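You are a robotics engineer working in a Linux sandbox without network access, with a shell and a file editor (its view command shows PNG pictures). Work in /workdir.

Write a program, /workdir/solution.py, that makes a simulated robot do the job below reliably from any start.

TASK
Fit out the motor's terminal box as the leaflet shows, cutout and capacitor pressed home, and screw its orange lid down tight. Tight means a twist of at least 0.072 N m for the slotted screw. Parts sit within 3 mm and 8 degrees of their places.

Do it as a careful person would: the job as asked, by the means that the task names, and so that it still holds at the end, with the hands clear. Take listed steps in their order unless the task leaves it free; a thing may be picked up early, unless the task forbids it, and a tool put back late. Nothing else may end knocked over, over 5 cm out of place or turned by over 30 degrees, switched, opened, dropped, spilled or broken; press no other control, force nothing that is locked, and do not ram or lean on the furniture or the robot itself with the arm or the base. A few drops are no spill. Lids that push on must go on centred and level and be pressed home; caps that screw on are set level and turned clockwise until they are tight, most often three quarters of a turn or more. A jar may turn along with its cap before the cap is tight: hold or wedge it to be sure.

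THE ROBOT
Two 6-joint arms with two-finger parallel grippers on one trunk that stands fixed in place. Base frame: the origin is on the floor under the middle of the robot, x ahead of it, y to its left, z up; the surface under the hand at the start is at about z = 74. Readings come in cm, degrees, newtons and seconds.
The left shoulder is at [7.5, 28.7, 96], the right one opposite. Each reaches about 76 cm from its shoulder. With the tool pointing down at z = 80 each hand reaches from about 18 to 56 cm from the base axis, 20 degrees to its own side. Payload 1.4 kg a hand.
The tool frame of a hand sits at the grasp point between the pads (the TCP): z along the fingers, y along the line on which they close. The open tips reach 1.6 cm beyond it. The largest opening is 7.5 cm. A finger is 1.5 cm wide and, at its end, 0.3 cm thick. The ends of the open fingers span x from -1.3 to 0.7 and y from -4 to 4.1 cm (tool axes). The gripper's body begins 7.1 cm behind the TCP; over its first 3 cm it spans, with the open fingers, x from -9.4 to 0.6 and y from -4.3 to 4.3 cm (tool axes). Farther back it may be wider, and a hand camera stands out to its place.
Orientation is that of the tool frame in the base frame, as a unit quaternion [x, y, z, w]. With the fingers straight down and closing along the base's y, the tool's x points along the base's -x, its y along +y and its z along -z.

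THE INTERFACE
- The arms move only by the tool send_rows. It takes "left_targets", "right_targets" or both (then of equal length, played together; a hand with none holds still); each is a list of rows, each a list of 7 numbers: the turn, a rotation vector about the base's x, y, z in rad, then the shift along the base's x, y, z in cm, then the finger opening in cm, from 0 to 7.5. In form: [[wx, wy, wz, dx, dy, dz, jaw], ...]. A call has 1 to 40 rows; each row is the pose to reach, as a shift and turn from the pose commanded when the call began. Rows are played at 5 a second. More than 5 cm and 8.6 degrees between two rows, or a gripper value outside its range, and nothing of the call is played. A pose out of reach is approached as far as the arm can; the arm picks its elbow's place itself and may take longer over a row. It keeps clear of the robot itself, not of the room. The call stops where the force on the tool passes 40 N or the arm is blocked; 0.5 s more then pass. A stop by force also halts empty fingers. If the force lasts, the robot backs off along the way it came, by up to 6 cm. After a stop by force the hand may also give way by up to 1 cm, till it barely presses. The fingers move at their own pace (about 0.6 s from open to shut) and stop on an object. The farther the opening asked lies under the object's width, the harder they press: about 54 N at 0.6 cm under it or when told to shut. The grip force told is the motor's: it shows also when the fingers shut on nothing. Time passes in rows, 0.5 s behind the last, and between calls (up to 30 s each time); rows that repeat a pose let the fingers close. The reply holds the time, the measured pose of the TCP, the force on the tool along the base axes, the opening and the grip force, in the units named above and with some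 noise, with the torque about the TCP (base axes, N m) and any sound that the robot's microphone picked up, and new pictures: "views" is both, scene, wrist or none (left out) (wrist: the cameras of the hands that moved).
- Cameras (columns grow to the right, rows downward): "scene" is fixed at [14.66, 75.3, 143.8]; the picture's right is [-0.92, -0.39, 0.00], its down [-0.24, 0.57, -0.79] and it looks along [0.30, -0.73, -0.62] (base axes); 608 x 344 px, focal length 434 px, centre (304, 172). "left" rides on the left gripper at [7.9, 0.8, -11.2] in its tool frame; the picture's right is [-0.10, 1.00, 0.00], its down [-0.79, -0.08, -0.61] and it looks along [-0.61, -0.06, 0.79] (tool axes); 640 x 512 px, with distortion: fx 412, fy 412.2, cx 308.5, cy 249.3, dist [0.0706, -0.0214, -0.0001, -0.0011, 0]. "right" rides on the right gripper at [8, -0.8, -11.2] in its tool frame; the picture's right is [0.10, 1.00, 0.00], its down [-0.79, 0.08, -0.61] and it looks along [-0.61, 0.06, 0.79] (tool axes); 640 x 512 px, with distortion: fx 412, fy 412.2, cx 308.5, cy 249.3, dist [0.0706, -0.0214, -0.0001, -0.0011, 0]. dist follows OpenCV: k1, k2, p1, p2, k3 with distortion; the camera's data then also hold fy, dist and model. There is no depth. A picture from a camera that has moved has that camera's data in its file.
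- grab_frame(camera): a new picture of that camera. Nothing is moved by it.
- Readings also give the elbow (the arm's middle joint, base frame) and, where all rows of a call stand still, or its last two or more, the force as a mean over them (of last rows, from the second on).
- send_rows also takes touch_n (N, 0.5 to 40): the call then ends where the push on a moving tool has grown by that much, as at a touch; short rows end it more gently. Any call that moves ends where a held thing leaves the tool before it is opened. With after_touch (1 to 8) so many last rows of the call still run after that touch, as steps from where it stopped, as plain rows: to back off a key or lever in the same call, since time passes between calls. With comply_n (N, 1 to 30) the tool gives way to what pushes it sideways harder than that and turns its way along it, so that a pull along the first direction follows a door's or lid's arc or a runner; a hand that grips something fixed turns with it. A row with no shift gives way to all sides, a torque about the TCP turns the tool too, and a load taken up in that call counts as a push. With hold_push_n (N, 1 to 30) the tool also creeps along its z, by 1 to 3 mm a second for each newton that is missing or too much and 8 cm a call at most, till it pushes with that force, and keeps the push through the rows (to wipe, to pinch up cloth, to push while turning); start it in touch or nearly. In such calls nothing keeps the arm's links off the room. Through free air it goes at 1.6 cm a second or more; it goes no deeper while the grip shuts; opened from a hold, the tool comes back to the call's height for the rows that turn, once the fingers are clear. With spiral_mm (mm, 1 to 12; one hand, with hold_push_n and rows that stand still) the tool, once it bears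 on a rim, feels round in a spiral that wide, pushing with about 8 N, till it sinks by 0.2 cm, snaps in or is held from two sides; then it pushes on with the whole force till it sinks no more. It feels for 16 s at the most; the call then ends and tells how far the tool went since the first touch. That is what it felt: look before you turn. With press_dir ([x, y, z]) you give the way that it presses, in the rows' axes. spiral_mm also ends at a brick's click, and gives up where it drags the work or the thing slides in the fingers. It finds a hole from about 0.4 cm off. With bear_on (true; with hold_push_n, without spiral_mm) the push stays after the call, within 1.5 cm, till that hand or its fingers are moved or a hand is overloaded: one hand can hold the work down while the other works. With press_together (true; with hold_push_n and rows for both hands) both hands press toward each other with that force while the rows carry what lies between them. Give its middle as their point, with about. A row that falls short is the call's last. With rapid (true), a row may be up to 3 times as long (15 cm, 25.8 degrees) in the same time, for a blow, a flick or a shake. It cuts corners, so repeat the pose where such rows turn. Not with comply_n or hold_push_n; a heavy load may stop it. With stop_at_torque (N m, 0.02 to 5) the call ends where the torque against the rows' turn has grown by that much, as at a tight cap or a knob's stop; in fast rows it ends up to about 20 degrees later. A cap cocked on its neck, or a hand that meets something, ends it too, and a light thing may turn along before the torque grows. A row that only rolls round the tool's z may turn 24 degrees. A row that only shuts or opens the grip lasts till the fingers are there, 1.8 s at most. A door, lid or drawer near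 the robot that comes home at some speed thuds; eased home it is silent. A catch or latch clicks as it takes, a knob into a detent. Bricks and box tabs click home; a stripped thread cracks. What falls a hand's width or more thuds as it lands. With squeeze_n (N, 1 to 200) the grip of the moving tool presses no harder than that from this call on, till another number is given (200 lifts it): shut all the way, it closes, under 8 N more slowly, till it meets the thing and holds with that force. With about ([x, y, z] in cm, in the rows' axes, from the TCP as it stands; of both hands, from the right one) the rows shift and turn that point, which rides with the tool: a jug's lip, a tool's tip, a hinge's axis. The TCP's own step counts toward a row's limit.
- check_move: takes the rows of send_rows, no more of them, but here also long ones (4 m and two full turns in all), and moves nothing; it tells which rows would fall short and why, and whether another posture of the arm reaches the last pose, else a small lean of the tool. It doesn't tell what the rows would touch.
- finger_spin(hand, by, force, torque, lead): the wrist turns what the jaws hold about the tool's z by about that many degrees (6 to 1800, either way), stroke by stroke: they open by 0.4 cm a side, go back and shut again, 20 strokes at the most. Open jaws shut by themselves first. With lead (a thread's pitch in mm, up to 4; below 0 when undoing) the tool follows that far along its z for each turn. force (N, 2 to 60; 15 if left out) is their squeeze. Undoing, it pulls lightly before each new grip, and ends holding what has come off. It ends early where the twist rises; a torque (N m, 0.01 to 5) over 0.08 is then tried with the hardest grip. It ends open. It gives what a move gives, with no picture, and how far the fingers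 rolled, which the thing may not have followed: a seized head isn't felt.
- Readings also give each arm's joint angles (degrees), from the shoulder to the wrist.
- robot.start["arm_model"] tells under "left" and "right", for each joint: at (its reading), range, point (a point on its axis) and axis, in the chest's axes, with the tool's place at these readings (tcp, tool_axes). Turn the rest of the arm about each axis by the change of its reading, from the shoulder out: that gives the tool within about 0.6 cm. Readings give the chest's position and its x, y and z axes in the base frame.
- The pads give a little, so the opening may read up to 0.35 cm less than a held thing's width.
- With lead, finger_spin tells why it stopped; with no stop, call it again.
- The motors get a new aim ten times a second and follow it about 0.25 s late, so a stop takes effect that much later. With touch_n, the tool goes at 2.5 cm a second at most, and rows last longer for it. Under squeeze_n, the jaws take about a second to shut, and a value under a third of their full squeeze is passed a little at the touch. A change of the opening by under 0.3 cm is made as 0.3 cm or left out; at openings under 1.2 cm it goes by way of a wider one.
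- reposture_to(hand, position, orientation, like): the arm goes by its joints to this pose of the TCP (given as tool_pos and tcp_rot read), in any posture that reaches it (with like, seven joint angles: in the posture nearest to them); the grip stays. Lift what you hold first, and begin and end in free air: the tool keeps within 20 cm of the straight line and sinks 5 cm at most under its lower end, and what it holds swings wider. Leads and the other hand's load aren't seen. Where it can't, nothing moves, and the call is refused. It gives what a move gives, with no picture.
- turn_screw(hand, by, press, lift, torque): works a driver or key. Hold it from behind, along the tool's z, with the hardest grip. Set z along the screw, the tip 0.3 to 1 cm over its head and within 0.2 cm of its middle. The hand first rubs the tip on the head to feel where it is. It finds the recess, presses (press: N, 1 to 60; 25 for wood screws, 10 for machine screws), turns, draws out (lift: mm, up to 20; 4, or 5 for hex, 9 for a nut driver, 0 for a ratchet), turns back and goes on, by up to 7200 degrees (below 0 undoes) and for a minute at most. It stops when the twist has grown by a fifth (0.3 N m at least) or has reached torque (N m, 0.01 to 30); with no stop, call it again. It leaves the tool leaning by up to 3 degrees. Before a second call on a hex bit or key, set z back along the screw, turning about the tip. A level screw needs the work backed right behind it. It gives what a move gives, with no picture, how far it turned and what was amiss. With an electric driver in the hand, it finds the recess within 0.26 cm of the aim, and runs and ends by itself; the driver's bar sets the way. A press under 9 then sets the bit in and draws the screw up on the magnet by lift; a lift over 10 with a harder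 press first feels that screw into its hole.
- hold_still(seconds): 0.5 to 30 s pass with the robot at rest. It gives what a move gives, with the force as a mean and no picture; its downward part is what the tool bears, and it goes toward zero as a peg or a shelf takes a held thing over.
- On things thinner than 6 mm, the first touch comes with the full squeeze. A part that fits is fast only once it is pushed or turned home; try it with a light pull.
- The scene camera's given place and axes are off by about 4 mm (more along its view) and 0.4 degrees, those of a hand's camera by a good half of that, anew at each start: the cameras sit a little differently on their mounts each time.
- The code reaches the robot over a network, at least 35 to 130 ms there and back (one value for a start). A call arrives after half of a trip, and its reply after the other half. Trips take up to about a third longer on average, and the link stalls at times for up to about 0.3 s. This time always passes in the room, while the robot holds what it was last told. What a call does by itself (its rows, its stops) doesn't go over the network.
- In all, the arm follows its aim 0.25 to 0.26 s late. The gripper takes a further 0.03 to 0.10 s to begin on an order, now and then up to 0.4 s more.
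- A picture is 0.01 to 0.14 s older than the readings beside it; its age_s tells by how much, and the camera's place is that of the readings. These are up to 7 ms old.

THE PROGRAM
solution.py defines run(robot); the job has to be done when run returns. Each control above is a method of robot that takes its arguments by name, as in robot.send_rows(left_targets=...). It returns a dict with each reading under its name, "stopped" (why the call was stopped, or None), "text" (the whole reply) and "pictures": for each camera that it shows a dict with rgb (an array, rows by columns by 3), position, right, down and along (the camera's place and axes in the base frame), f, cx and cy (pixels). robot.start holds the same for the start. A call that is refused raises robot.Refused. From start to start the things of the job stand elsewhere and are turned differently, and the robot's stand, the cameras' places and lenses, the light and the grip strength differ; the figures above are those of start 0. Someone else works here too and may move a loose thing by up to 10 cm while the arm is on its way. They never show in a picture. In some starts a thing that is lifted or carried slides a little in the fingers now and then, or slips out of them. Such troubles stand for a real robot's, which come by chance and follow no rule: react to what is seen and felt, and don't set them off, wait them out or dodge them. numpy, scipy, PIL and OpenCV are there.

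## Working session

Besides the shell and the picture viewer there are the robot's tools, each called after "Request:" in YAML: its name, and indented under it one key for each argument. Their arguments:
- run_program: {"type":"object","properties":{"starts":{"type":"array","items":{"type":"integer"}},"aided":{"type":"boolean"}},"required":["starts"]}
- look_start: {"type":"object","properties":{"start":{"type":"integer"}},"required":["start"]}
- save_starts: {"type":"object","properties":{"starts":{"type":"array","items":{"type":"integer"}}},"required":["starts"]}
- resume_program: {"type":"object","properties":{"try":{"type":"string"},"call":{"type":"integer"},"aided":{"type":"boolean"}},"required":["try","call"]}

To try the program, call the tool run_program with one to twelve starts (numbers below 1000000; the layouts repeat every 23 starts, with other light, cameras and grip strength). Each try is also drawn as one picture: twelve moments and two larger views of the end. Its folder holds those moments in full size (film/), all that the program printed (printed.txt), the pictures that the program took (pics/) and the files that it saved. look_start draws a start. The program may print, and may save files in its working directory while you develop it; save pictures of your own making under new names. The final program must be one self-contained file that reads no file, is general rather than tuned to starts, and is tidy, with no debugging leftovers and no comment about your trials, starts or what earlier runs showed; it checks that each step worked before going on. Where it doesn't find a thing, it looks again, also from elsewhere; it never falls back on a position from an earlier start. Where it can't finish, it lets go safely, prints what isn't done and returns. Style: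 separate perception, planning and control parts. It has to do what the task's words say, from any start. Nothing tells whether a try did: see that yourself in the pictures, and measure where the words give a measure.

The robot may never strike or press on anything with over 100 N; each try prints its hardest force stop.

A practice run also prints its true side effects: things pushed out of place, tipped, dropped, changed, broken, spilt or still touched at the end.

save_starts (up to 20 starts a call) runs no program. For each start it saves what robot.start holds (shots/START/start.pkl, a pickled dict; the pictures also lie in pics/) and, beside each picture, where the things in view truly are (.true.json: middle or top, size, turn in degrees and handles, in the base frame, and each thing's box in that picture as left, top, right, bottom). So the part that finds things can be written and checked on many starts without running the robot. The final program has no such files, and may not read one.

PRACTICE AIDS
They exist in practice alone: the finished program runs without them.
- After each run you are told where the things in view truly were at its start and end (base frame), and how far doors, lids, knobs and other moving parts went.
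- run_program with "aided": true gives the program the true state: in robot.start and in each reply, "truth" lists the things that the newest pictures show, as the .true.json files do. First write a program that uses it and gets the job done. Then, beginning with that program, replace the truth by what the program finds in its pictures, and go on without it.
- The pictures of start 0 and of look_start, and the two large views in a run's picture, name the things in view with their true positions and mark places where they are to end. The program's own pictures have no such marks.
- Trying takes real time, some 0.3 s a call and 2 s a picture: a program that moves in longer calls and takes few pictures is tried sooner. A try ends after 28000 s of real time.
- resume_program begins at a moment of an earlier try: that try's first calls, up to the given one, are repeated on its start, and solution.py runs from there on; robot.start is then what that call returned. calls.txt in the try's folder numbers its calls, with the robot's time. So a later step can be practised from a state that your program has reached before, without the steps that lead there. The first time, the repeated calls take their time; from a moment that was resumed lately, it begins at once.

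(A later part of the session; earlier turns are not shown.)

```bash
cd /workdir; cat src/40_planning.py
```

```text
# ======================================================================================
# Planning: what is in the way, free paths, viewpoints, grasps and regrasps.
# ======================================================================================

FAR = 4.0
JOINT_REACH = np.array([40.0, 40.0, 35.0, 22.0, 16.0, 10.0])


class Obstacle:
    """A cuboid whose edges along its z may be rounded, as far as to a cylinder."""

    def __init__(self, pose, half, rounding=0.0):
        self.pose, self.half, self.rounding = pose, np.array(half, float), rounding
        self.extent = np.abs(pose[:3, :3]) @ self.half

    def distance(self, points):
        out = np.abs((points - self.pose[:3, 3]) @ self.pose[:3, :3]) - self.half
        section = out[:, :2] + self.rounding
        side = np.linalg.norm(np.maximum(section, 0), axis=1) + np.minimum(section.max(1), 0) - self.rounding
        return np.hypot(np.maximum(side, 0), np.maximum(out[:, 2], 0)) + np.minimum(np.maximum(side, out[:, 2]), 0)


def bounds(pose, points):
    low, high = np.min(points, 0), np.max(points, 0)
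    return Obstacle(pose @ frame(pos=(low + high) / 2), (high - low) / 2)


def part_obstacles(part, pose):
    if part is CAPACITOR:
        return [Obstacle(pose @ frame(rx(90), (0, -0.4, 0)), (1.45, 1.45, 3.1), 1.45)]
    return [bounds(pose, solid) for solid in part.shape.solids] if part is LID else [bounds(pose, part.shape.points)]


def motor_obstacles(box):
    def barrel(y0, y1, radius):
        return Obstacle(box @ frame(rx(90), (0, (y0 + y1) / 2, -8.3)), (radius, radius, (y1 - y0) / 2), radius)

    things = [barrel(-7, 7, 5.7), barrel(7, 10, 5.0), barrel(-9.6, -7, 3.6), barrel(-11.8, -9, 0.8)]
    things += [bounds(box, cuboid(-6.5, 6.5, -4.5, 4.5, -14.6, -13.8))] + [bounds(box, s) for s in BOX.solids]
    things += [Obstacle(box @ shift(x, y, -1.2), (0.6, 0.6, 1.2), 0.6) for x, y, _ in HOLES]
    things += [bounds(box, cuboid(-0.9, 0.9, -1.1, 1.1, -0.6, 0) + SOCKET)]
    for side in (-1, 1):
        things += [bounds(box, cuboid(x - 0.2, x + 0.2, side, side * 1.8, 0, 1.9) + CLIPS) for x in (-1.65, 1.65)]
    return things


STAND = [
    bounds(np.eye(4), PLATFORM.points),
    Obstacle(shift(-3, 0, 130), (4, 4, 42), 4),
    Obstacle(shift(5, 0, 60), (9, 9, 27), 9),
]


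def ball_grid(xs, ys, z, radius):
    return [(x, y, z, radius) for x in xs for y in ys]


def hand_balls(name, opening):
    """Spheres (x, y, z, radius) in the tool's frame that stand for the fingers, the gripper and its camera."""
    sections, balls = np.vstack([FINGER, FINGER_ROOT[1:]])[::-1], []
    for z in (1.37, 1.0, 0.55, 0.0, -0.7, -1.5, -2.4, -3.5, -4.8, -6.2):
        back, front, thick = (np.interp(z, sections[:, 0], sections[:, k]) for k in (1, 2, 3))
        count = int(np.ceil((front - back - thick) / max(0.45, 0.9 * thick))) + 1
        xs = np.linspace(back + thick / 2, front - thick / 2, count)
        balls += ball_grid(xs, np.array([-1, 1]) * (opening + thick) / 2, z, thick / 2 * (1 if z > -1 else 1.25))
    balls += ball_grid(np.linspace(-8.3, -0.5, 4), np.linspace(-3.3, 3.3, 4), -8.5, 1.9)
    camera = CAMERA_MOUNT[name][:3, 3] - CAMERA_MOUNT[name][:3, 2]
    balls += [(*camera, 2.4), (-4.4, 0, -12.5, 3.7), (-4.4, 0, -16.6, 4.0)]
    return np.array(balls + ball_grid((0.8, 2.8, 4.8), (camera[1] / 2,), -12.0, 1.1))


def carried_balls(part, grip):
    axes = [np.linspace(a, b, int((b - a) / 1.6) + 2) for a, b in zip(part.low, part.high)]
    points = np.stack(np.meshgrid(*axes), -1).reshape(-1, 3)
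    return np.c_[apply(grip, points), np.full(len(points), 0.1)]


def place_balls(arm, postures, balls):
    """Centres and radii of the hand's spheres and then the arm's, for an array of postures."""
    tool, axes, joints = arm.chain(postures)
    shoulder, elbow, pitch, wrist = (joints[:, k] for k in (1, 2, 3, 4))
    links = [wrist + 4.5 * axes[:, 4], pitch] + [pitch + t * (elbow - pitch) for t in (0.2, 0.4, 0.6, 0.8, 1)]
    links += [shoulder + t * (elbow - shoulder) for t in (0.7, 0.45, 0.2)]
    radii = np.r_[balls[:, 3], 3.3, 4.5, 4, 4, 4.5, 5, 5, 4, 4, 4]
    return np.concatenate([apply(tool, balls[:, :3]), np.stack(links, 1)], 1), radii


def arm_obstacles(arm, posture, opening):
    """An arm at rest, for the other one to keep away from."""
    tool, _, joints = arm.chain(posture)
    things = [bounds(tool, cuboid(-9.4, 1, -3 - opening / 2, 3 + opening / 2, -20, TIP_Z))]
    things += [bounds(tool, cuboid(0, 11, -3, 3, -14.5, -9.5))]
    for a, b in zip(joints[1:4], joints[2:5]):
        turn = Rotation.align_vectors([b - a], [Z])[0].as_matrix()
        things.append(Obstacle(frame(turn, (a + b) / 2), (5.5, 5.5, np.linalg.norm(b - a) / 2 + 5), 5.5))
    return things


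class Space:
    """The room in which one arm may move."""

    def __init__(self, arm, obstacles, floor=TABLE_Z):
        self.arm, self.name, self.obstacles, self.floor = arm, arm.name, STAND + list(obstacles), floor

    def distance(self, points, reach):
        """How far points are from the nearest obstacle, where that is less than reach."""
        gap = np.full(len(points), float(reach))
        low, high = points.min(0) - reach, points.max(0) + reach
        for thing in self.obstacles:
            centre = thing.pose[:3, 3]
            if np.all(centre + thing.extent > low) and np.all(centre - thing.extent < high):
                near = np.flatnonzero(np.abs(points[:, 2] - centre[2]) < thing.extent[2] + reach)
                near = near[np.all(np.abs(points[near, :2] - centre[:2]) < thing.extent[:2] + reach, 1)]
                gap[near] = np.minimum(gap[near], thing.distance(points[near]))
        return gap

    def gaps(self, postures, balls):
        """The clearance of each of the hand's spheres, then of the arm's, for each posture."""
        centres, radii = place_balls(self.arm, postures, balls)
        gap = self.distance(centres.reshape(-1, 3), FAR + 5).reshape(centres.shape[:2])
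        gap = np.minimum(gap, centres[..., 2] - self.floor)
        hand = slice(0, len(balls))
        for own in (centres[:, -1:], centres[:, -2:-1], centres[:, -3:-2], self.arm.base - 2 * Z):
            gap[:, hand] = np.minimum(gap[:, hand], np.linalg.norm(centres[:, hand] - own, axis=2) - 5.5)
        return np.minimum(gap - radii, FAR)[:, :-1]

    def clearance(self, postures, balls):
        return self.gaps(np.atleast_2d(postures), balls).min(1)

    def strain(self, postures):
        """A cost that grows towards the joints' limits and a straight elbow; infinite beyond them."""
        room = self.arm.room(postures)
        bend = np.degrees(postures[..., 2] - JOINT_LOW[2])
        cost = (np.maximum(12 - room, 0) / 6) ** 2 + (np.maximum(30 - bend, 0) / 15) ** 2
        return np.where(room > 3, cost, np.inf)

    def work_cost(self, tools, opening, touch=0.1):
        """The cost of working at these tool poses; only the fingertips may come as close as touch."""
        postures = self.arm.solve(tools)
        cost = self.strain(postures)
        open_ = np.flatnonzero(np.isfinite(cost))
        if len(open_):
            balls = hand_balls(self.name, opening)
            need = np.r_[np.interp(balls[:, 2], (-7, -2, 0.5), (0.6, 0.3, touch)), np.full(9, 1.0)]
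            spare = (self.gaps(postures[open_], balls) - need) / (need + 0.3 - touch)
            least = spare.min(1)
            cost[open_] += np.where(least > 0, 1.5 * np.maximum(1 - least, 0) ** 2, np.inf)
        return cost


def between(a, b, step=1.5):
    count = int(np.linalg.norm((b - a) * JOINT_REACH) / step) + 1
    return a + (b - a) * np.arange(1, count + 1)[:, None] / count


def plan_path(space, start, goal, balls, rng):
    """Postures from start to goal that keep well clear except near these two; None if none are found."""
    ends = np.array([start, goal])
    at_ends = space.clearance(ends, balls) - 0.15
    low, high = space.arm.limits()
    low, high = np.minimum(low + 0.07, ends.min(0)), np.maximum(high - 0.07, ends.max(0))

    def free_part(a, b, margin):
        steps = between(a, b)
        away = np.linalg.norm((steps[:, None] - ends) * JOINT_REACH, axis=2)
        need = np.minimum(margin, (at_ends + 0.06 * margin * away).min(1))
        for first in range(0, len(steps), 12):
            blocked = space.clearance(steps[first : first + 12], balls) < need[first : first + 12]
            if blocked.any():
                return steps[: first + blocked.argmax()], False
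        return steps, True

    def grow(tree, target, margin):
        near = int(np.argmin(np.linalg.norm((np.array([q for q, _ in tree]) - target) * JOINT_REACH, axis=1)))
        steps, whole = free_part(tree[near][0], target, margin)
        if len(steps):
            tree.append((steps[-1] if whole else steps[len(steps) * 2 // 3], near))
        return len(steps) > 0, whole

    def branch(tree):
        path, at = [], len(tree) - 1
        while at is not None:
            path.append(tree[at][0])
            at = tree[at][1]
        return path

    for margin, rounds in ((3.0, 120), (1.8, 250), (0.9, 400)):
        if free_part(start, goal, margin)[1]:
            return [start, goal]
        trees = [[(start, None)], [(goal, None)]]
        for k in range(rounds):
            own, other = trees[k % 2], trees[1 - k % 2]
            spread = rng.choice([0.15, 0.4, 0.9])
            target = np.clip(ends[k % 2] + rng.normal(0, spread, 6) - (0, spread, 0, 0, 0, 0), low, high)
            if grow(own, target, margin)[0] and grow(other, own[-1][0], margin)[1]:
                path = branch(trees[0])[::-1] + branch(trees[1])[1:]
                for _ in range(12):
                    i = rng.integers(len(path) - 2) if len(path) > 2 else 0
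                    j = rng.integers(i + 1, len(path) - 1) if len(path) > 2 else 0
                    a, b = (path[n] + rng.random() * (path[n + 1] - path[n]) for n in (i, j))
                    if free_part(a, b, margin)[1]:
                        path = path[: i + 1] + [a, b] + path[j + 1 :]
                return path
    return None


class Grasps:
    """All ways to hold a part: the tool's pose in the part's frame, the width and a cost for each."""

    def __init__(self, part):
        tools, self.width, self.cost = [], [], []
        for rank, (axis, width, centres) in enumerate(part.holds):
            across = np.roll(axis, 1)
            for side in (axis, -axis):
                turns = np.array([np.cross(side, across), side, across]).T @ ry(np.arange(0, 360, 5))
                for off_centre, centre in enumerate(centres):
                    for shallow, (x, z) in enumerate(part.pads):
                        tools.append(frame(turns, centre - turns @ (x, 0, z)))
                        self.width += [width] * len(turns)
                        self.cost += [0.3 * rank + 0.4 * shallow + 0.6 * (off_centre > 0)] * len(turns)
        self.tool, self.width, self.cost = np.vstack(tools), np.array(self.width), np.array(self.cost)


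def lean_cost(tools):
    """Upright tools are preferred, and those whose camera looks down on the work."""
    lean = np.degrees(np.arccos(np.clip(-tools[..., 2, 2], -1, 1)))
    sight = np.degrees(np.arccos(np.clip(0.5 * tools[..., 2, 0] - 0.866 * tools[..., 2, 2], -1, 1)))
    return np.where(lean < 66, (lean / 40) ** 2 + (sight / 65) ** 4, np.inf)


class Station:
    """A pose at which a part is taken or left, with the jaws' spare opening and the height to come from."""

    def __init__(self, pose, spare, rise, touch=0.1):
        self.pose, self.spare, self.rise, self.touch = pose, spare, rise, touch

    def rough_costs(self, space, grasps):
        tools = self.pose @ grasps.tool
        cost = lean_cost(tools)
        open_ = np.flatnonzero(np.isfinite(cost))
        cost[open_] += space.strain(space.arm.solve(tools[open_]))
        return cost

    def costs(self, space, grasps, wanted):
        """The cost of each wanted grasp here, with the straight way up from it."""
        cost = np.where(wanted, self.rough_costs(space, grasps), np.inf)
        for width in np.unique(grasps.width):
            opening = min(width + self.spare, FULL_OPENING)
            for height, weight in ((0, 1.0), (self.rise, 0.3), (self.rise / 3, 0.0)):
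                open_ = np.flatnonzero(np.isfinite(cost) & (grasps.width == width))
                more = space.work_cost(shift(z=height) @ self.pose @ grasps.tool[open_], opening, self.touch)
                cost[open_] += np.where(np.isfinite(more), weight * np.minimum(more, 99), np.inf)
        return cost


class Move:
    """One pick and place: by which hand, with which grasp, and whereto."""

    def __init__(self, hand, tool, width, target, final, cost):
        self.hand, self.tool, self.width, self.target, self.final, self.cost = hand, tool, width, target, final, cost


def plan_moves(part, source, goals, stops, spaces, bias=0.0):
    """The cheapest chain of moves from a station to one of the goals, by way of stops on the bench if needed."""
    grasps = Grasps(part)
    own = np.tile(grasps.cost + 4.0, len(spaces))
    everything = np.ones(len(own), bool)

    def exact(station, wanted):
        return np.concatenate([station.costs(s, grasps, w) for s, w in zip(spaces, np.split(wanted, len(spaces)))])

    def move(column, target, final, cost):
        hand, index = divmod(column, len(grasps.cost))
        return Move(spaces[hand].name, grasps.tool[index], grasps.width[index], target, final, cost)

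    take = exact(source, everything) + own + bias
    at_goals = np.array([exact(goal, everything) for goal in goals])
    leave = 2 * at_goals.min(0)
    if not (np.isfinite(take).any() and np.isfinite(leave).any()):
        return None
    column = int(np.argmin(take + leave))
    best = [move(column, goals[at_goals[:, column].argmin()], True, (take + leave)[column])]
    if best[0].cost < take.min() + leave.min() + 4.0:
        return best
    stops = stops()
    table = np.array([np.concatenate([s.rough_costs(space, grasps) for space in spaces]) for s in stops])
    checked = np.zeros(len(stops), bool)
    for most in (2, 3, 4):
        while len(stops):
            held, rested = [take], []
            for _ in range(most - 1):
                rested.append((held[-1] + table).min(1))
                held.append((rested[-1][:, None] + table).min(0) + own)
            column = int(np.argmin(held[-1] + leave))
            cost = (held[-1] + leave)[column]
            if not cost < best[0].cost:
                break
            moves, used = [move(column, goals[at_goals[:, column].argmin()], True, cost)], []
            for before, at_stop in zip(held[-2::-1], rested[::-1]):
                used.append(int(np.argmin(at_stop + table[:, column])))
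                column = int(np.argmin(before + table[used[-1]]))
                moves.insert(0, move(column, stops[used[-1]], False, cost))
            if checked[used].all():
                best = moves
                break
            for row in set(used):
                if not checked[row]:
                    table[row], checked[row] = exact(stops[row], np.isfinite(table[row])), True
        if np.isfinite(best[0].cost):
            return best
    return None


def viewpoints(space, target, distances, opening, rng, steepest=50.0, aim=(0.0, -0.27), count=2500, keep=300):
    """Postures from which the hand's camera has a free view of a point, each with a cost."""
    slant, around, spin = steepest * np.sqrt(rng.random(count)), *rng.uniform(0, 360, (2, count))
    camera = rz(around) @ ry(180 - slant) @ rz(spin)
    sight = camera @ unit(np.array([*aim, 1.0]))
    distance = rng.uniform(*distances, count)
    eyes = target - sight * distance[:, None]
    postures = space.arm.solve(frame(camera, eyes) @ inverse(CAMERA_MOUNT[space.name]))
    cost = space.strain(postures) + (np.degrees(np.arccos(-sight[:, 2])) / steepest) ** 2 + distance / distances[1]
    keep = np.argsort(cost)[: min(keep, np.isfinite(cost).sum())]
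    if not len(keep):
        return postures[:0], cost[:0]
    postures, cost, eyes = postures[keep], cost[keep], eyes[keep]
    way = target + (eyes - target)[:, None] * np.linspace(0.2, 1, 12)[:, None]
    in_sight = space.distance(way.reshape(-1, 3), 2).reshape(len(eyes), -1).min(1) > 1.2
    good = in_sight & (space.clearance(postures, hand_balls(space.name, opening)) > 2.5)
    return postures[good], cost[good]


def spread_out(postures, cost, count, used=()):
    """Some of the postures, as unlike each other and the used ones as can be had cheaply."""
    chosen = list(used)
    for _ in range(min(count, len(postures))):
        apart = np.linalg.norm(postures[:, None] - np.array(chosen), axis=2).min(1) if chosen else 0
        chosen.append(postures[np.argmax(apart - 0.25 * cost)])
    return chosen[len(used) :]


def tour(postures, start):
    left = list(postures)
    while left:
        start = left.pop(int(np.argmin(np.linalg.norm((np.array(left) - start) * JOINT_REACH, axis=1))))
        yield start


def in_sight(view, camera, points, box):
    """Which points on the bench a camera with this view's lens would show clearly."""
    local, eye = apply(inverse(camera), points), camera[:3, 3]
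    distance = np.linalg.norm(local, axis=1)
    clear = (local[:, 2] > 1) & (distance < 55) & (eye[2] - points[:, 2] > 0.55 * distance)
    clear &= view.sees(view.lens(local), 20)
    into_box = inverse(box)
    clear[clear] = ~PLATFORM.hides(points[clear], eye, -1.5)
    clear[clear] = ~MOTOR.hides(apply(into_box, points[clear]), apply(into_box, [eye])[0], -1.5)
    return clear


def plan_sweep(spaces, views, points, box, rng, times=2, most=16):
    """Postures for each arm from which, together with the views so far, the points are all seen often enough."""
    wanted = times - sum(in_sight(view, view.pose, points, box).astype(int) for view in views)
    options = []
    for space in spaces:
        postures = np.radians(rng.uniform((-110, -45, 40, 0, -50, -110), (110, 55, 130, 85, 50, 110), (2500, 6)))
        postures = postures[space.strain(postures) < 1]
        postures = postures[space.clearance(postures, hand_balls(space.name, FULL_OPENING)) > 2.5][:350]
        lens = next(view for view in views if view.hand == space.name)
        cameras = space.arm.forward(postures) @ CAMERA_MOUNT[space.name]
        options += [(space.name, q, in_sight(lens, c, points, box)) for q, c in zip(postures, cameras)]
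    chosen = {space.name: [] for space in spaces}
    for _ in range(most):
        gains = np.array([seen for _, _, seen in options]) @ np.maximum(wanted, 0) ** 2
        if gains.max() < 6:
            break
        name, posture, seen = options.pop(int(gains.argmax()))
        chosen[name].append(posture)
        wanted = wanted - seen
    return chosen
```

```bash
cd /workdir; cat src/50_control.py src/60_job.py dev/lib.py dev/harness.py dev/run1.py
```

```text
# ======================================================================================
# Control of one arm. Poses and postures are true ones: the readings corrected by the calibration.
# ======================================================================================


class Trouble(Exception):
    """A step went wrong in a way that looking again and starting over may mend."""


class Stopped(Trouble):
    """The robot ended a call early."""


class Hand:
    def __init__(self, robot, name):
        self.robot, self.name = robot, name
        self.told, self.arm, self.mount = Arm(name), Arm(name), CAMERA_MOUNT[name]
        self.take(robot.start)
        self.command, self.lead = self.read.copy(), np.zeros(6)
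        self.jaw = float(np.clip(self.opening, 0, FULL_OPENING))

    def take(self, reply):
        """Fuses the rounded joint angles and the rounded tool pose of a reply."""
        name, side = self.name, 1 if self.name == "left" else -1
        angles = np.radians(reply[name + "_joint angles"])[[0, 1, 3, 4, 5, 6]]
        joints = (angles - (0, 0, 0, 0, np.pi / 2, 0)) * (-side, 1, 1, 1, side, side)
        tool = frame(Rotation.from_quat(reply[name + "_tcp_rot"]).as_matrix(), reply[name + "_tool_pos"])
        model = self.told.forward(joints)
        miss = np.r_[log_rot(tool[:3, :3] @ model[:3, :3].T), tool[:3, 3] - model[:3, 3], np.zeros(6)]
        scale = np.r_[[1e-3] * 3, [7e-3] * 3, [6e-4] * 6]
        rows = np.vstack([self.told.jacobian(joints), np.eye(6)]) / scale[:, None]
        self.read = joints + np.linalg.lstsq(rows, miss / scale, rcond=None)[0]
        self.opening, self.force = reply[name + "_opening"], np.array(reply[name + "_force"])
        self.reply = reply

    @property
    def posture(self):
        return self.read + self.arm.offsets

    @property
    def pose(self):
        return self.arm.forward(self.posture)

    def play(self, commands, jaws, **options):
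        """Plays one row for each command (joint angles as they are read)."""
        origin, tools = self.told.forward(self.command), self.told.forward(np.array(commands))
        rows = np.c_[log_rot(tools[:, :3, :3] @ origin[:3, :3].T), tools[:, :3, 3] - origin[:3, 3], jaws]
        self.take(self.robot.send_rows(**{self.name + "_targets": rows.tolist()}, **options))
        self.command, self.jaw = commands[-1], jaws[-1]
        if self.reply["stopped"] or "out of reach" in self.reply["text"]:
            self.command, self.lead = self.read.copy(), np.zeros(6)
            raise Stopped(self.reply["stopped"] or f"a pose was out of the {self.name} arm's reach")

    def send(self, commands, pace=1.0, **options):
        """Goes through commands, split into rows of a length that the robot takes."""
        rows, last = [], self.command
        for command in commands:
            probe = self.told.forward(last + (command - last) * np.linspace(0, 1, 9)[:, None])
            length = np.linalg.norm(np.diff(probe[:, :3, 3], axis=0), axis=1).max() * 8 / 3.5
            turn = max(angle_between(probe[:-1], probe[1:]).max() * 8 / 8.0, np.degrees(np.abs(command - last).max()) / 9.0)
            count = int(max(length, turn) / pace) + 1
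            rows += [last + (command - last) * k / count for k in range(1, count + 1)]
            last = command
        for first in range(0, len(rows), 20):
            self.play(rows[first : first + 20], [self.jaw] * len(rows[first : first + 20]), **options)

    def rest(self, rows=2):
        self.send([self.command] * rows)

    def follow(self, postures, pace=1.0, **options):
        self.send([q - self.arm.offsets + self.lead for q in postures], pace, **options)

    def reach(self, pose, pace=0.5, **options):
        """Goes straight to a pose."""
        here = self.pose
        turn, way = log_rot(pose[:3, :3] @ here[:3, :3].T), pose[:3, 3] - here[:3, 3]
        count = int(max(np.linalg.norm(way) / 3.0, np.degrees(np.linalg.norm(turn)) / 6.0) / pace) + 1
        shares = np.arange(1, count + 1) / count
        poses = np.array([frame(exp_rot(s * turn) @ here[:3, :3], here[:3, 3] + s * way) for s in shares])
        self.follow(self.arm.solve(poses), **options)

    def settle(self, pose, tolerance=(0.08, 0.08, 0.2), tries=4, point=(0, 0, TIP_Z)):
        """Goes to a pose in free air and corrects the command till the arm has come to rest close to it."""
        goal = self.arm.solve(pose)
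        for _ in range(tries):
            self.reach(pose)
            miss = (apply(pose, [point]) - apply(self.pose, [point]))[0]
            if np.all(np.abs(miss) < tolerance) and angle_between(pose, self.pose) < 1.0:
                return True
            self.lead = np.clip(self.lead + 0.7 * (goal - self.posture), -0.08, 0.08)
        return False

    def set_jaw(self, opening, squeeze=200):
        self.jaw = float(np.clip(opening, 0, FULL_OPENING))
        self.send([self.command], squeeze_n=squeeze)

    def look(self):
        view = View(self.robot.grab_frame(camera=self.name)["pictures"][self.name])
        view.read = self.told.solve(view.pose @ inverse(CAMERA_MOUNT[self.name]))
        view.hand, view.opening = self.name, self.opening
        view.pose = self.mount
        view.blind = view.paint(finger_shape(self.opening, np.vstack([FINGER, FINGER_ROOT[1:]])), np.eye(4), 3)
        view.blind[BODY_ROW:] = True
        return self.place(view)

    def place(self, view):
        """Gives one of this hand's views the camera pose that the present calibration implies."""
        view.tool = self.arm.forward(view.read + self.arm.offsets)
        view.pose = view.tool @ self.mount
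        return view


# ======================================================================================
# The job.
# ======================================================================================

PARKED = {"left": np.radians([50, -25, 105, 70, 0, 0]), "right": np.radians([-50, -25, 105, 70, 0, 0])}
ABOVE_ALL = TABLE_Z + 22


class Workcell:
    """The two arms and all that is known about the bench; moves the arms through free air and looks."""

    def __init__(self, robot):
        self.robot, self.rng = robot, np.random.default_rng(0)
        self.hands = {name: Hand(robot, name) for name in HANDS}
        self.usable, self.out = list(self.hands.values()), list(self.hands.values())
        self.box, self.clutter, self.scene = None, None, None
        self.loose, self.placed, self.views, self.sightings = [], [], [], {}

    def space(self, hand, without=None, planned=True):
        """The room for a hand, with the other arm parked or, if not planned ahead, where it is."""
        other = next(h for h in self.hands.values() if h is not hand)
        things = arm_obstacles(other.arm, PARKED[other.name] if planned else other.posture, FULL_OPENING)
        if self.box is not None:
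            things += motor_obstacles(self.box)
        if self.clutter is None:
            return Space(hand.arm, things, ABOVE_ALL)
        things += [o for part, seat in self.placed for o in part_obstacles(part, self.box @ seat)]
        things += [o for thing in self.loose if thing is not without for o in part_obstacles(thing.part, thing.pose)]
        return Space(hand.arm, things + [self.clutter])

    def drive(self, hand, posture, without=None, load=None):
        balls = hand_balls(hand.name, max(hand.jaw, hand.opening))
        balls = balls if load is None else np.vstack([balls, load])
        path = plan_path(self.space(hand, without, False), hand.posture, posture, balls, self.rng)
        if path is None:
            raise Trouble(f"no free path for the {hand.name} arm")
        hand.lead = np.zeros(6)
        hand.follow(path[1:] + [posture] * 3)

    def park(self, hand):
        if hand in self.out:
            self.drive(hand, PARKED[hand.name])
            self.out.remove(hand)

    def travel(self, hand, posture, without=None, load=None):
        """Moves a hand to a posture, with the other one out of the way."""
        for other in [h for h in self.out if h is not hand]:
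            self.park(other)
        self.out = [hand]
        self.drive(hand, posture, without, load)

    def visit(self, hand, postures):
        """Takes a picture from each of the postures that can be reached."""
        hand.jaw = FULL_OPENING
        for posture in tour(postures, hand.posture):
            try:
                self.travel(hand, posture)
            except Trouble:
                continue
            self.views.append(hand.look())

    def view_box(self, hand, count):
        space, middle = self.space(hand), self.box[:3, 3] - Z
        for distances in ((21, 32), (30, 45)):
            postures, cost = viewpoints(space, middle, distances, FULL_OPENING, self.rng, 55, count=5000, keep=1500)
            if len(postures) > 10:
                break
        used = [view.read for view, fit in self.sightings.items() if fit and view.hand == hand.name]
        self.visit(hand, spread_out(postures, cost, count, used))

    def calibrate(self):
        """Fits both arms' models and the box's pose to all pictures so far."""
        for hand in self.hands.values():
            own = [view for view in self.views if view.hand == hand.name]
            if len(own) > 2:
                hand.mount = find_mount(own[-12:])
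        for view in self.views:
            if view not in self.sightings:
                fit = sight_box(self.hands[view.hand].place(view))
                self.sightings[view] = fit and Fit(inverse(view.pose) @ fit.pose, fit.information)
        seen = {view: fit for view, fit in self.sightings.items() if fit}
        if not seen:
            raise Trouble("the terminal box is not where it was seen")
        poses = np.array([view.pose @ fit.pose for view, fit in seen.items()])
        apart = np.linalg.norm(poses[:, None, :3, 3] - poses[:, :3, 3], axis=2) + angle_between(poses[:, None], poses) / 3
        middle = int(apart.sum(1).argmin())
        seen = dict(item for item, near in zip(seen.items(), apart[middle] < 12) if near)
        self.box = frame(rz(heading(poses[middle, :3, 0])), (*poses[middle, :2, 3], RIM_Z))
        rows = [(view.hand, view.read, self.hands[view.hand].mount @ fit.pose, fit) for view, fit in seen.items()]
        arms, self.box, misses = calibrate(rows, self.box)
        for hand in self.hands.values():
            hand.arm = arms[hand.name]
        for view in self.views:
            self.hands[view.hand].place(view)
        good = [row[0] for row, miss in zip(rows, misses) if miss < 6]
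        self.usable = [hand for hand in self.hands.values() if good.count(hand.name) > 1]
        return misses

    def find_box(self):
        """Looks for the box with the scene camera and, if that doesn't show it, with the hands' cameras."""
        self.scene = View(self.robot.grab_frame(camera="scene")["pictures"]["scene"])
        score, pose = max((search_box(v) for v in (self.scene, View(self.robot.start["pictures"]["scene"]))), key=first)
        for bearing in (0, -35, 35, -70, 70):
            for hand in self.hands.values():
                if score > 0.45:
                    self.box = pose
                    return
                self.visit(hand, [np.radians([bearing, -15, 85, 70, 0, 0])])
                score, pose = search_box(self.views[-1])
        raise Trouble("the terminal box was not found")

    def bench_points(self, spacing=4.0, radius=44.0):
        steps = np.arange(-radius, radius + 1, spacing)
        points = np.array([(x, y, 0) for x in steps for y in steps if np.hypot(x, y) < radius])
        points += (*self.box[:2, 3], TABLE_Z)
        reach = np.min([np.linalg.norm(points[:, :2] - base[:2], axis=1) for base in ARM_BASE.values()], 0)
        return points[(reach < 78) & (points[:, 0] > 8)]

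    def survey(self):
        for hand in self.hands.values():
            self.park(hand)
        self.find_box()
        for hand in self.hands.values():
            self.view_box(hand, 5)
        self.calibrate()
        spaces = [self.space(hand) for hand in self.usable]
        sweep = plan_sweep(spaces, self.views, self.bench_points(), self.box, self.rng)
        for hand in sorted(self.usable, key=lambda h: h not in self.out):
            self.visit(hand, sweep[hand.name])
        return self.calibrate()
import glob,sys
sys.path[:0]=['/workdir/tools','/workdir/dev']
for _f in sorted(glob.glob('/workdir/src/*.py')): exec(compile(open(_f).read(),_f,'exec'))
np.set_printoptions(precision=2,suppress=True,linewidth=170)
def overlay(view,items,sc=2,crop=None,gamma=1):
    im=cv2.resize((255*(view.rgb[...,::-1]/255.)**gamma).astype(np.uint8),None,fx=sc,fy=sc,interpolation=cv2.INTER_CUBIC)
    for k,(shape,pose) in enumerate(items):
        s=silhouette(view,shape,pose); eye=(inverse(pose)@view.pose)[:3,3]
        if len(shape.edges): s=np.vstack([s,shape.edges[~shape.hides(shape.edges[:,:3],eye)]])
        for u in (view.project(s[:,:3],pose)+.5)*sc-.5:
            if np.abs(u).max()<1e4: cv2.circle(im,tuple(int(v) for v in (u*16).round()),10,[(0,255,0),(255,255,0),(255,0,255)][k%3],-1,cv2.LINE_AA,4)
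    if crop is not None:
        u,v,w,h=crop; u=int(np.clip(u-w//2,0,view.size[0]-w)); v=int(np.clip(v-h//2,0,view.size[1]-h))
        im=im[int(v*sc):int((v+h)*sc),int(u*sc):int((u+w)*sc)]
    return im
import lib, pickle, io, os, time, json
from lib import *
class Spy:
    """wraps the robot: counts calls, logs replies, keeps the truth"""
    def __init__(s,robot,n=0):
        s.r=robot; s.start=robot.start; s.n=n; s.log=[]; s.Refused=robot.Refused; s.truth=robot.start.get('truth'); s.t=robot.start.get('time',0); s.last=robot.start; s.tag=''
    def __getattr__(s,k):
        f=getattr(s.r,k)
        def call(**kw):
            r=f(**kw); s.n+=1
            if r.get('pictures') and 'truth' in r: s.truth=r['truth']
            s.t=r.get('time',s.t); s.last=r
            extra=note(r)
            if extra and k!='grab_frame': print(f'  [{s.n} t={s.t}] {extra[:260]}')
            q={a:b for a,b in r.items() if a!='pictures'}
            if r.get('pictures'): q['pictures']={c:{**p,'rgb':cv2.imencode('.png',p['rgb'])[1]} for c,p in r['pictures'].items()}
            s.log.append((s.n,k,kw,q,s.tag))
            return r
        return call
    def save(s): pickle.dump(s.log,open('spy.pkl','wb'))
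    def true(s,name): return [t for t in s.truth or [] if name in t['name']]
def note(r):
    return ' | '.join(l for l in r['text'].split('\n') if l.strip() and not any(l.startswith(p) for p in ('time:','left_','right_','chest','left joints','right joints')))
PARTS={p.name:p for p in (BLOCK,CUTOUT,CAPACITOR,GROMMET,LID,SCREW)}
class P(pickle.Pickler):
    def persistent_id(s,o): return 'robot' if isinstance(o,Spy) else o.name if isinstance(o,Part) else None
def dump(obj,spy,name):
    with open(f'{name}.ck','wb') as f: P(f).dump((spy.n,obj))
    print(f'CHECKPOINT {name} call {spy.n} t={spy.t}')
def load(path,spy):
    class U(pickle.Unpickler):
        def persistent_load(s,i): return spy if i=='robot' else PARTS[i]
    n,obj=U(open(path,'rb')).load()
    if spy: spy.n=n
    return obj
def spylog(run):
    L=pickle.load(open(f'/workdir/runs/{run}/spy.pkl','rb'))
    for e in L:
        for p in e[3].get('pictures',{}).values(): p['rgb']=cv2.imdecode(p['rgb'],1)
    return L
def save_overlay(name,view,items,centre=None,size=200,sc=3):
    crop=None if centre is None else (*view.project(np.array([centre]))[0],size,size)
    cv2.imwrite(f'{name}.jpg',overlay(view,items,sc if crop else 1,crop,.65))
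def true_box(spy):
    m=spy.true('motor')[0]; return frame(rz(m['yaw']+90),[*m['centre'][:2],88.6])@shift(0,.9,0)
from harness import *
import traceback
def tw(P): t=twist(P); return np.r_[np.degrees(t[:3]),t[3:]]
def run(robot):
    spy=Spy(robot); c=Workcell(spy); seen={}
    try:
        t0=time.process_time(); miss=c.survey()
        for e in spy.log:
            for t in e[3].get('truth') or []: seen[t['name'],tuple(t['centre'])]=t
        spy.truth=c.truth=list(seen.values())
        print('views',len(c.views),'miss',np.round(miss).astype(int),'box',tw(inverse(true_box(spy))@c.box)[2:5],[h.name for h in c.usable],'cpu',round(time.process_time()-t0))
        dump(c,spy,'survey')
    except Exception: traceback.print_exc(); dump(c,spy,'error')
```

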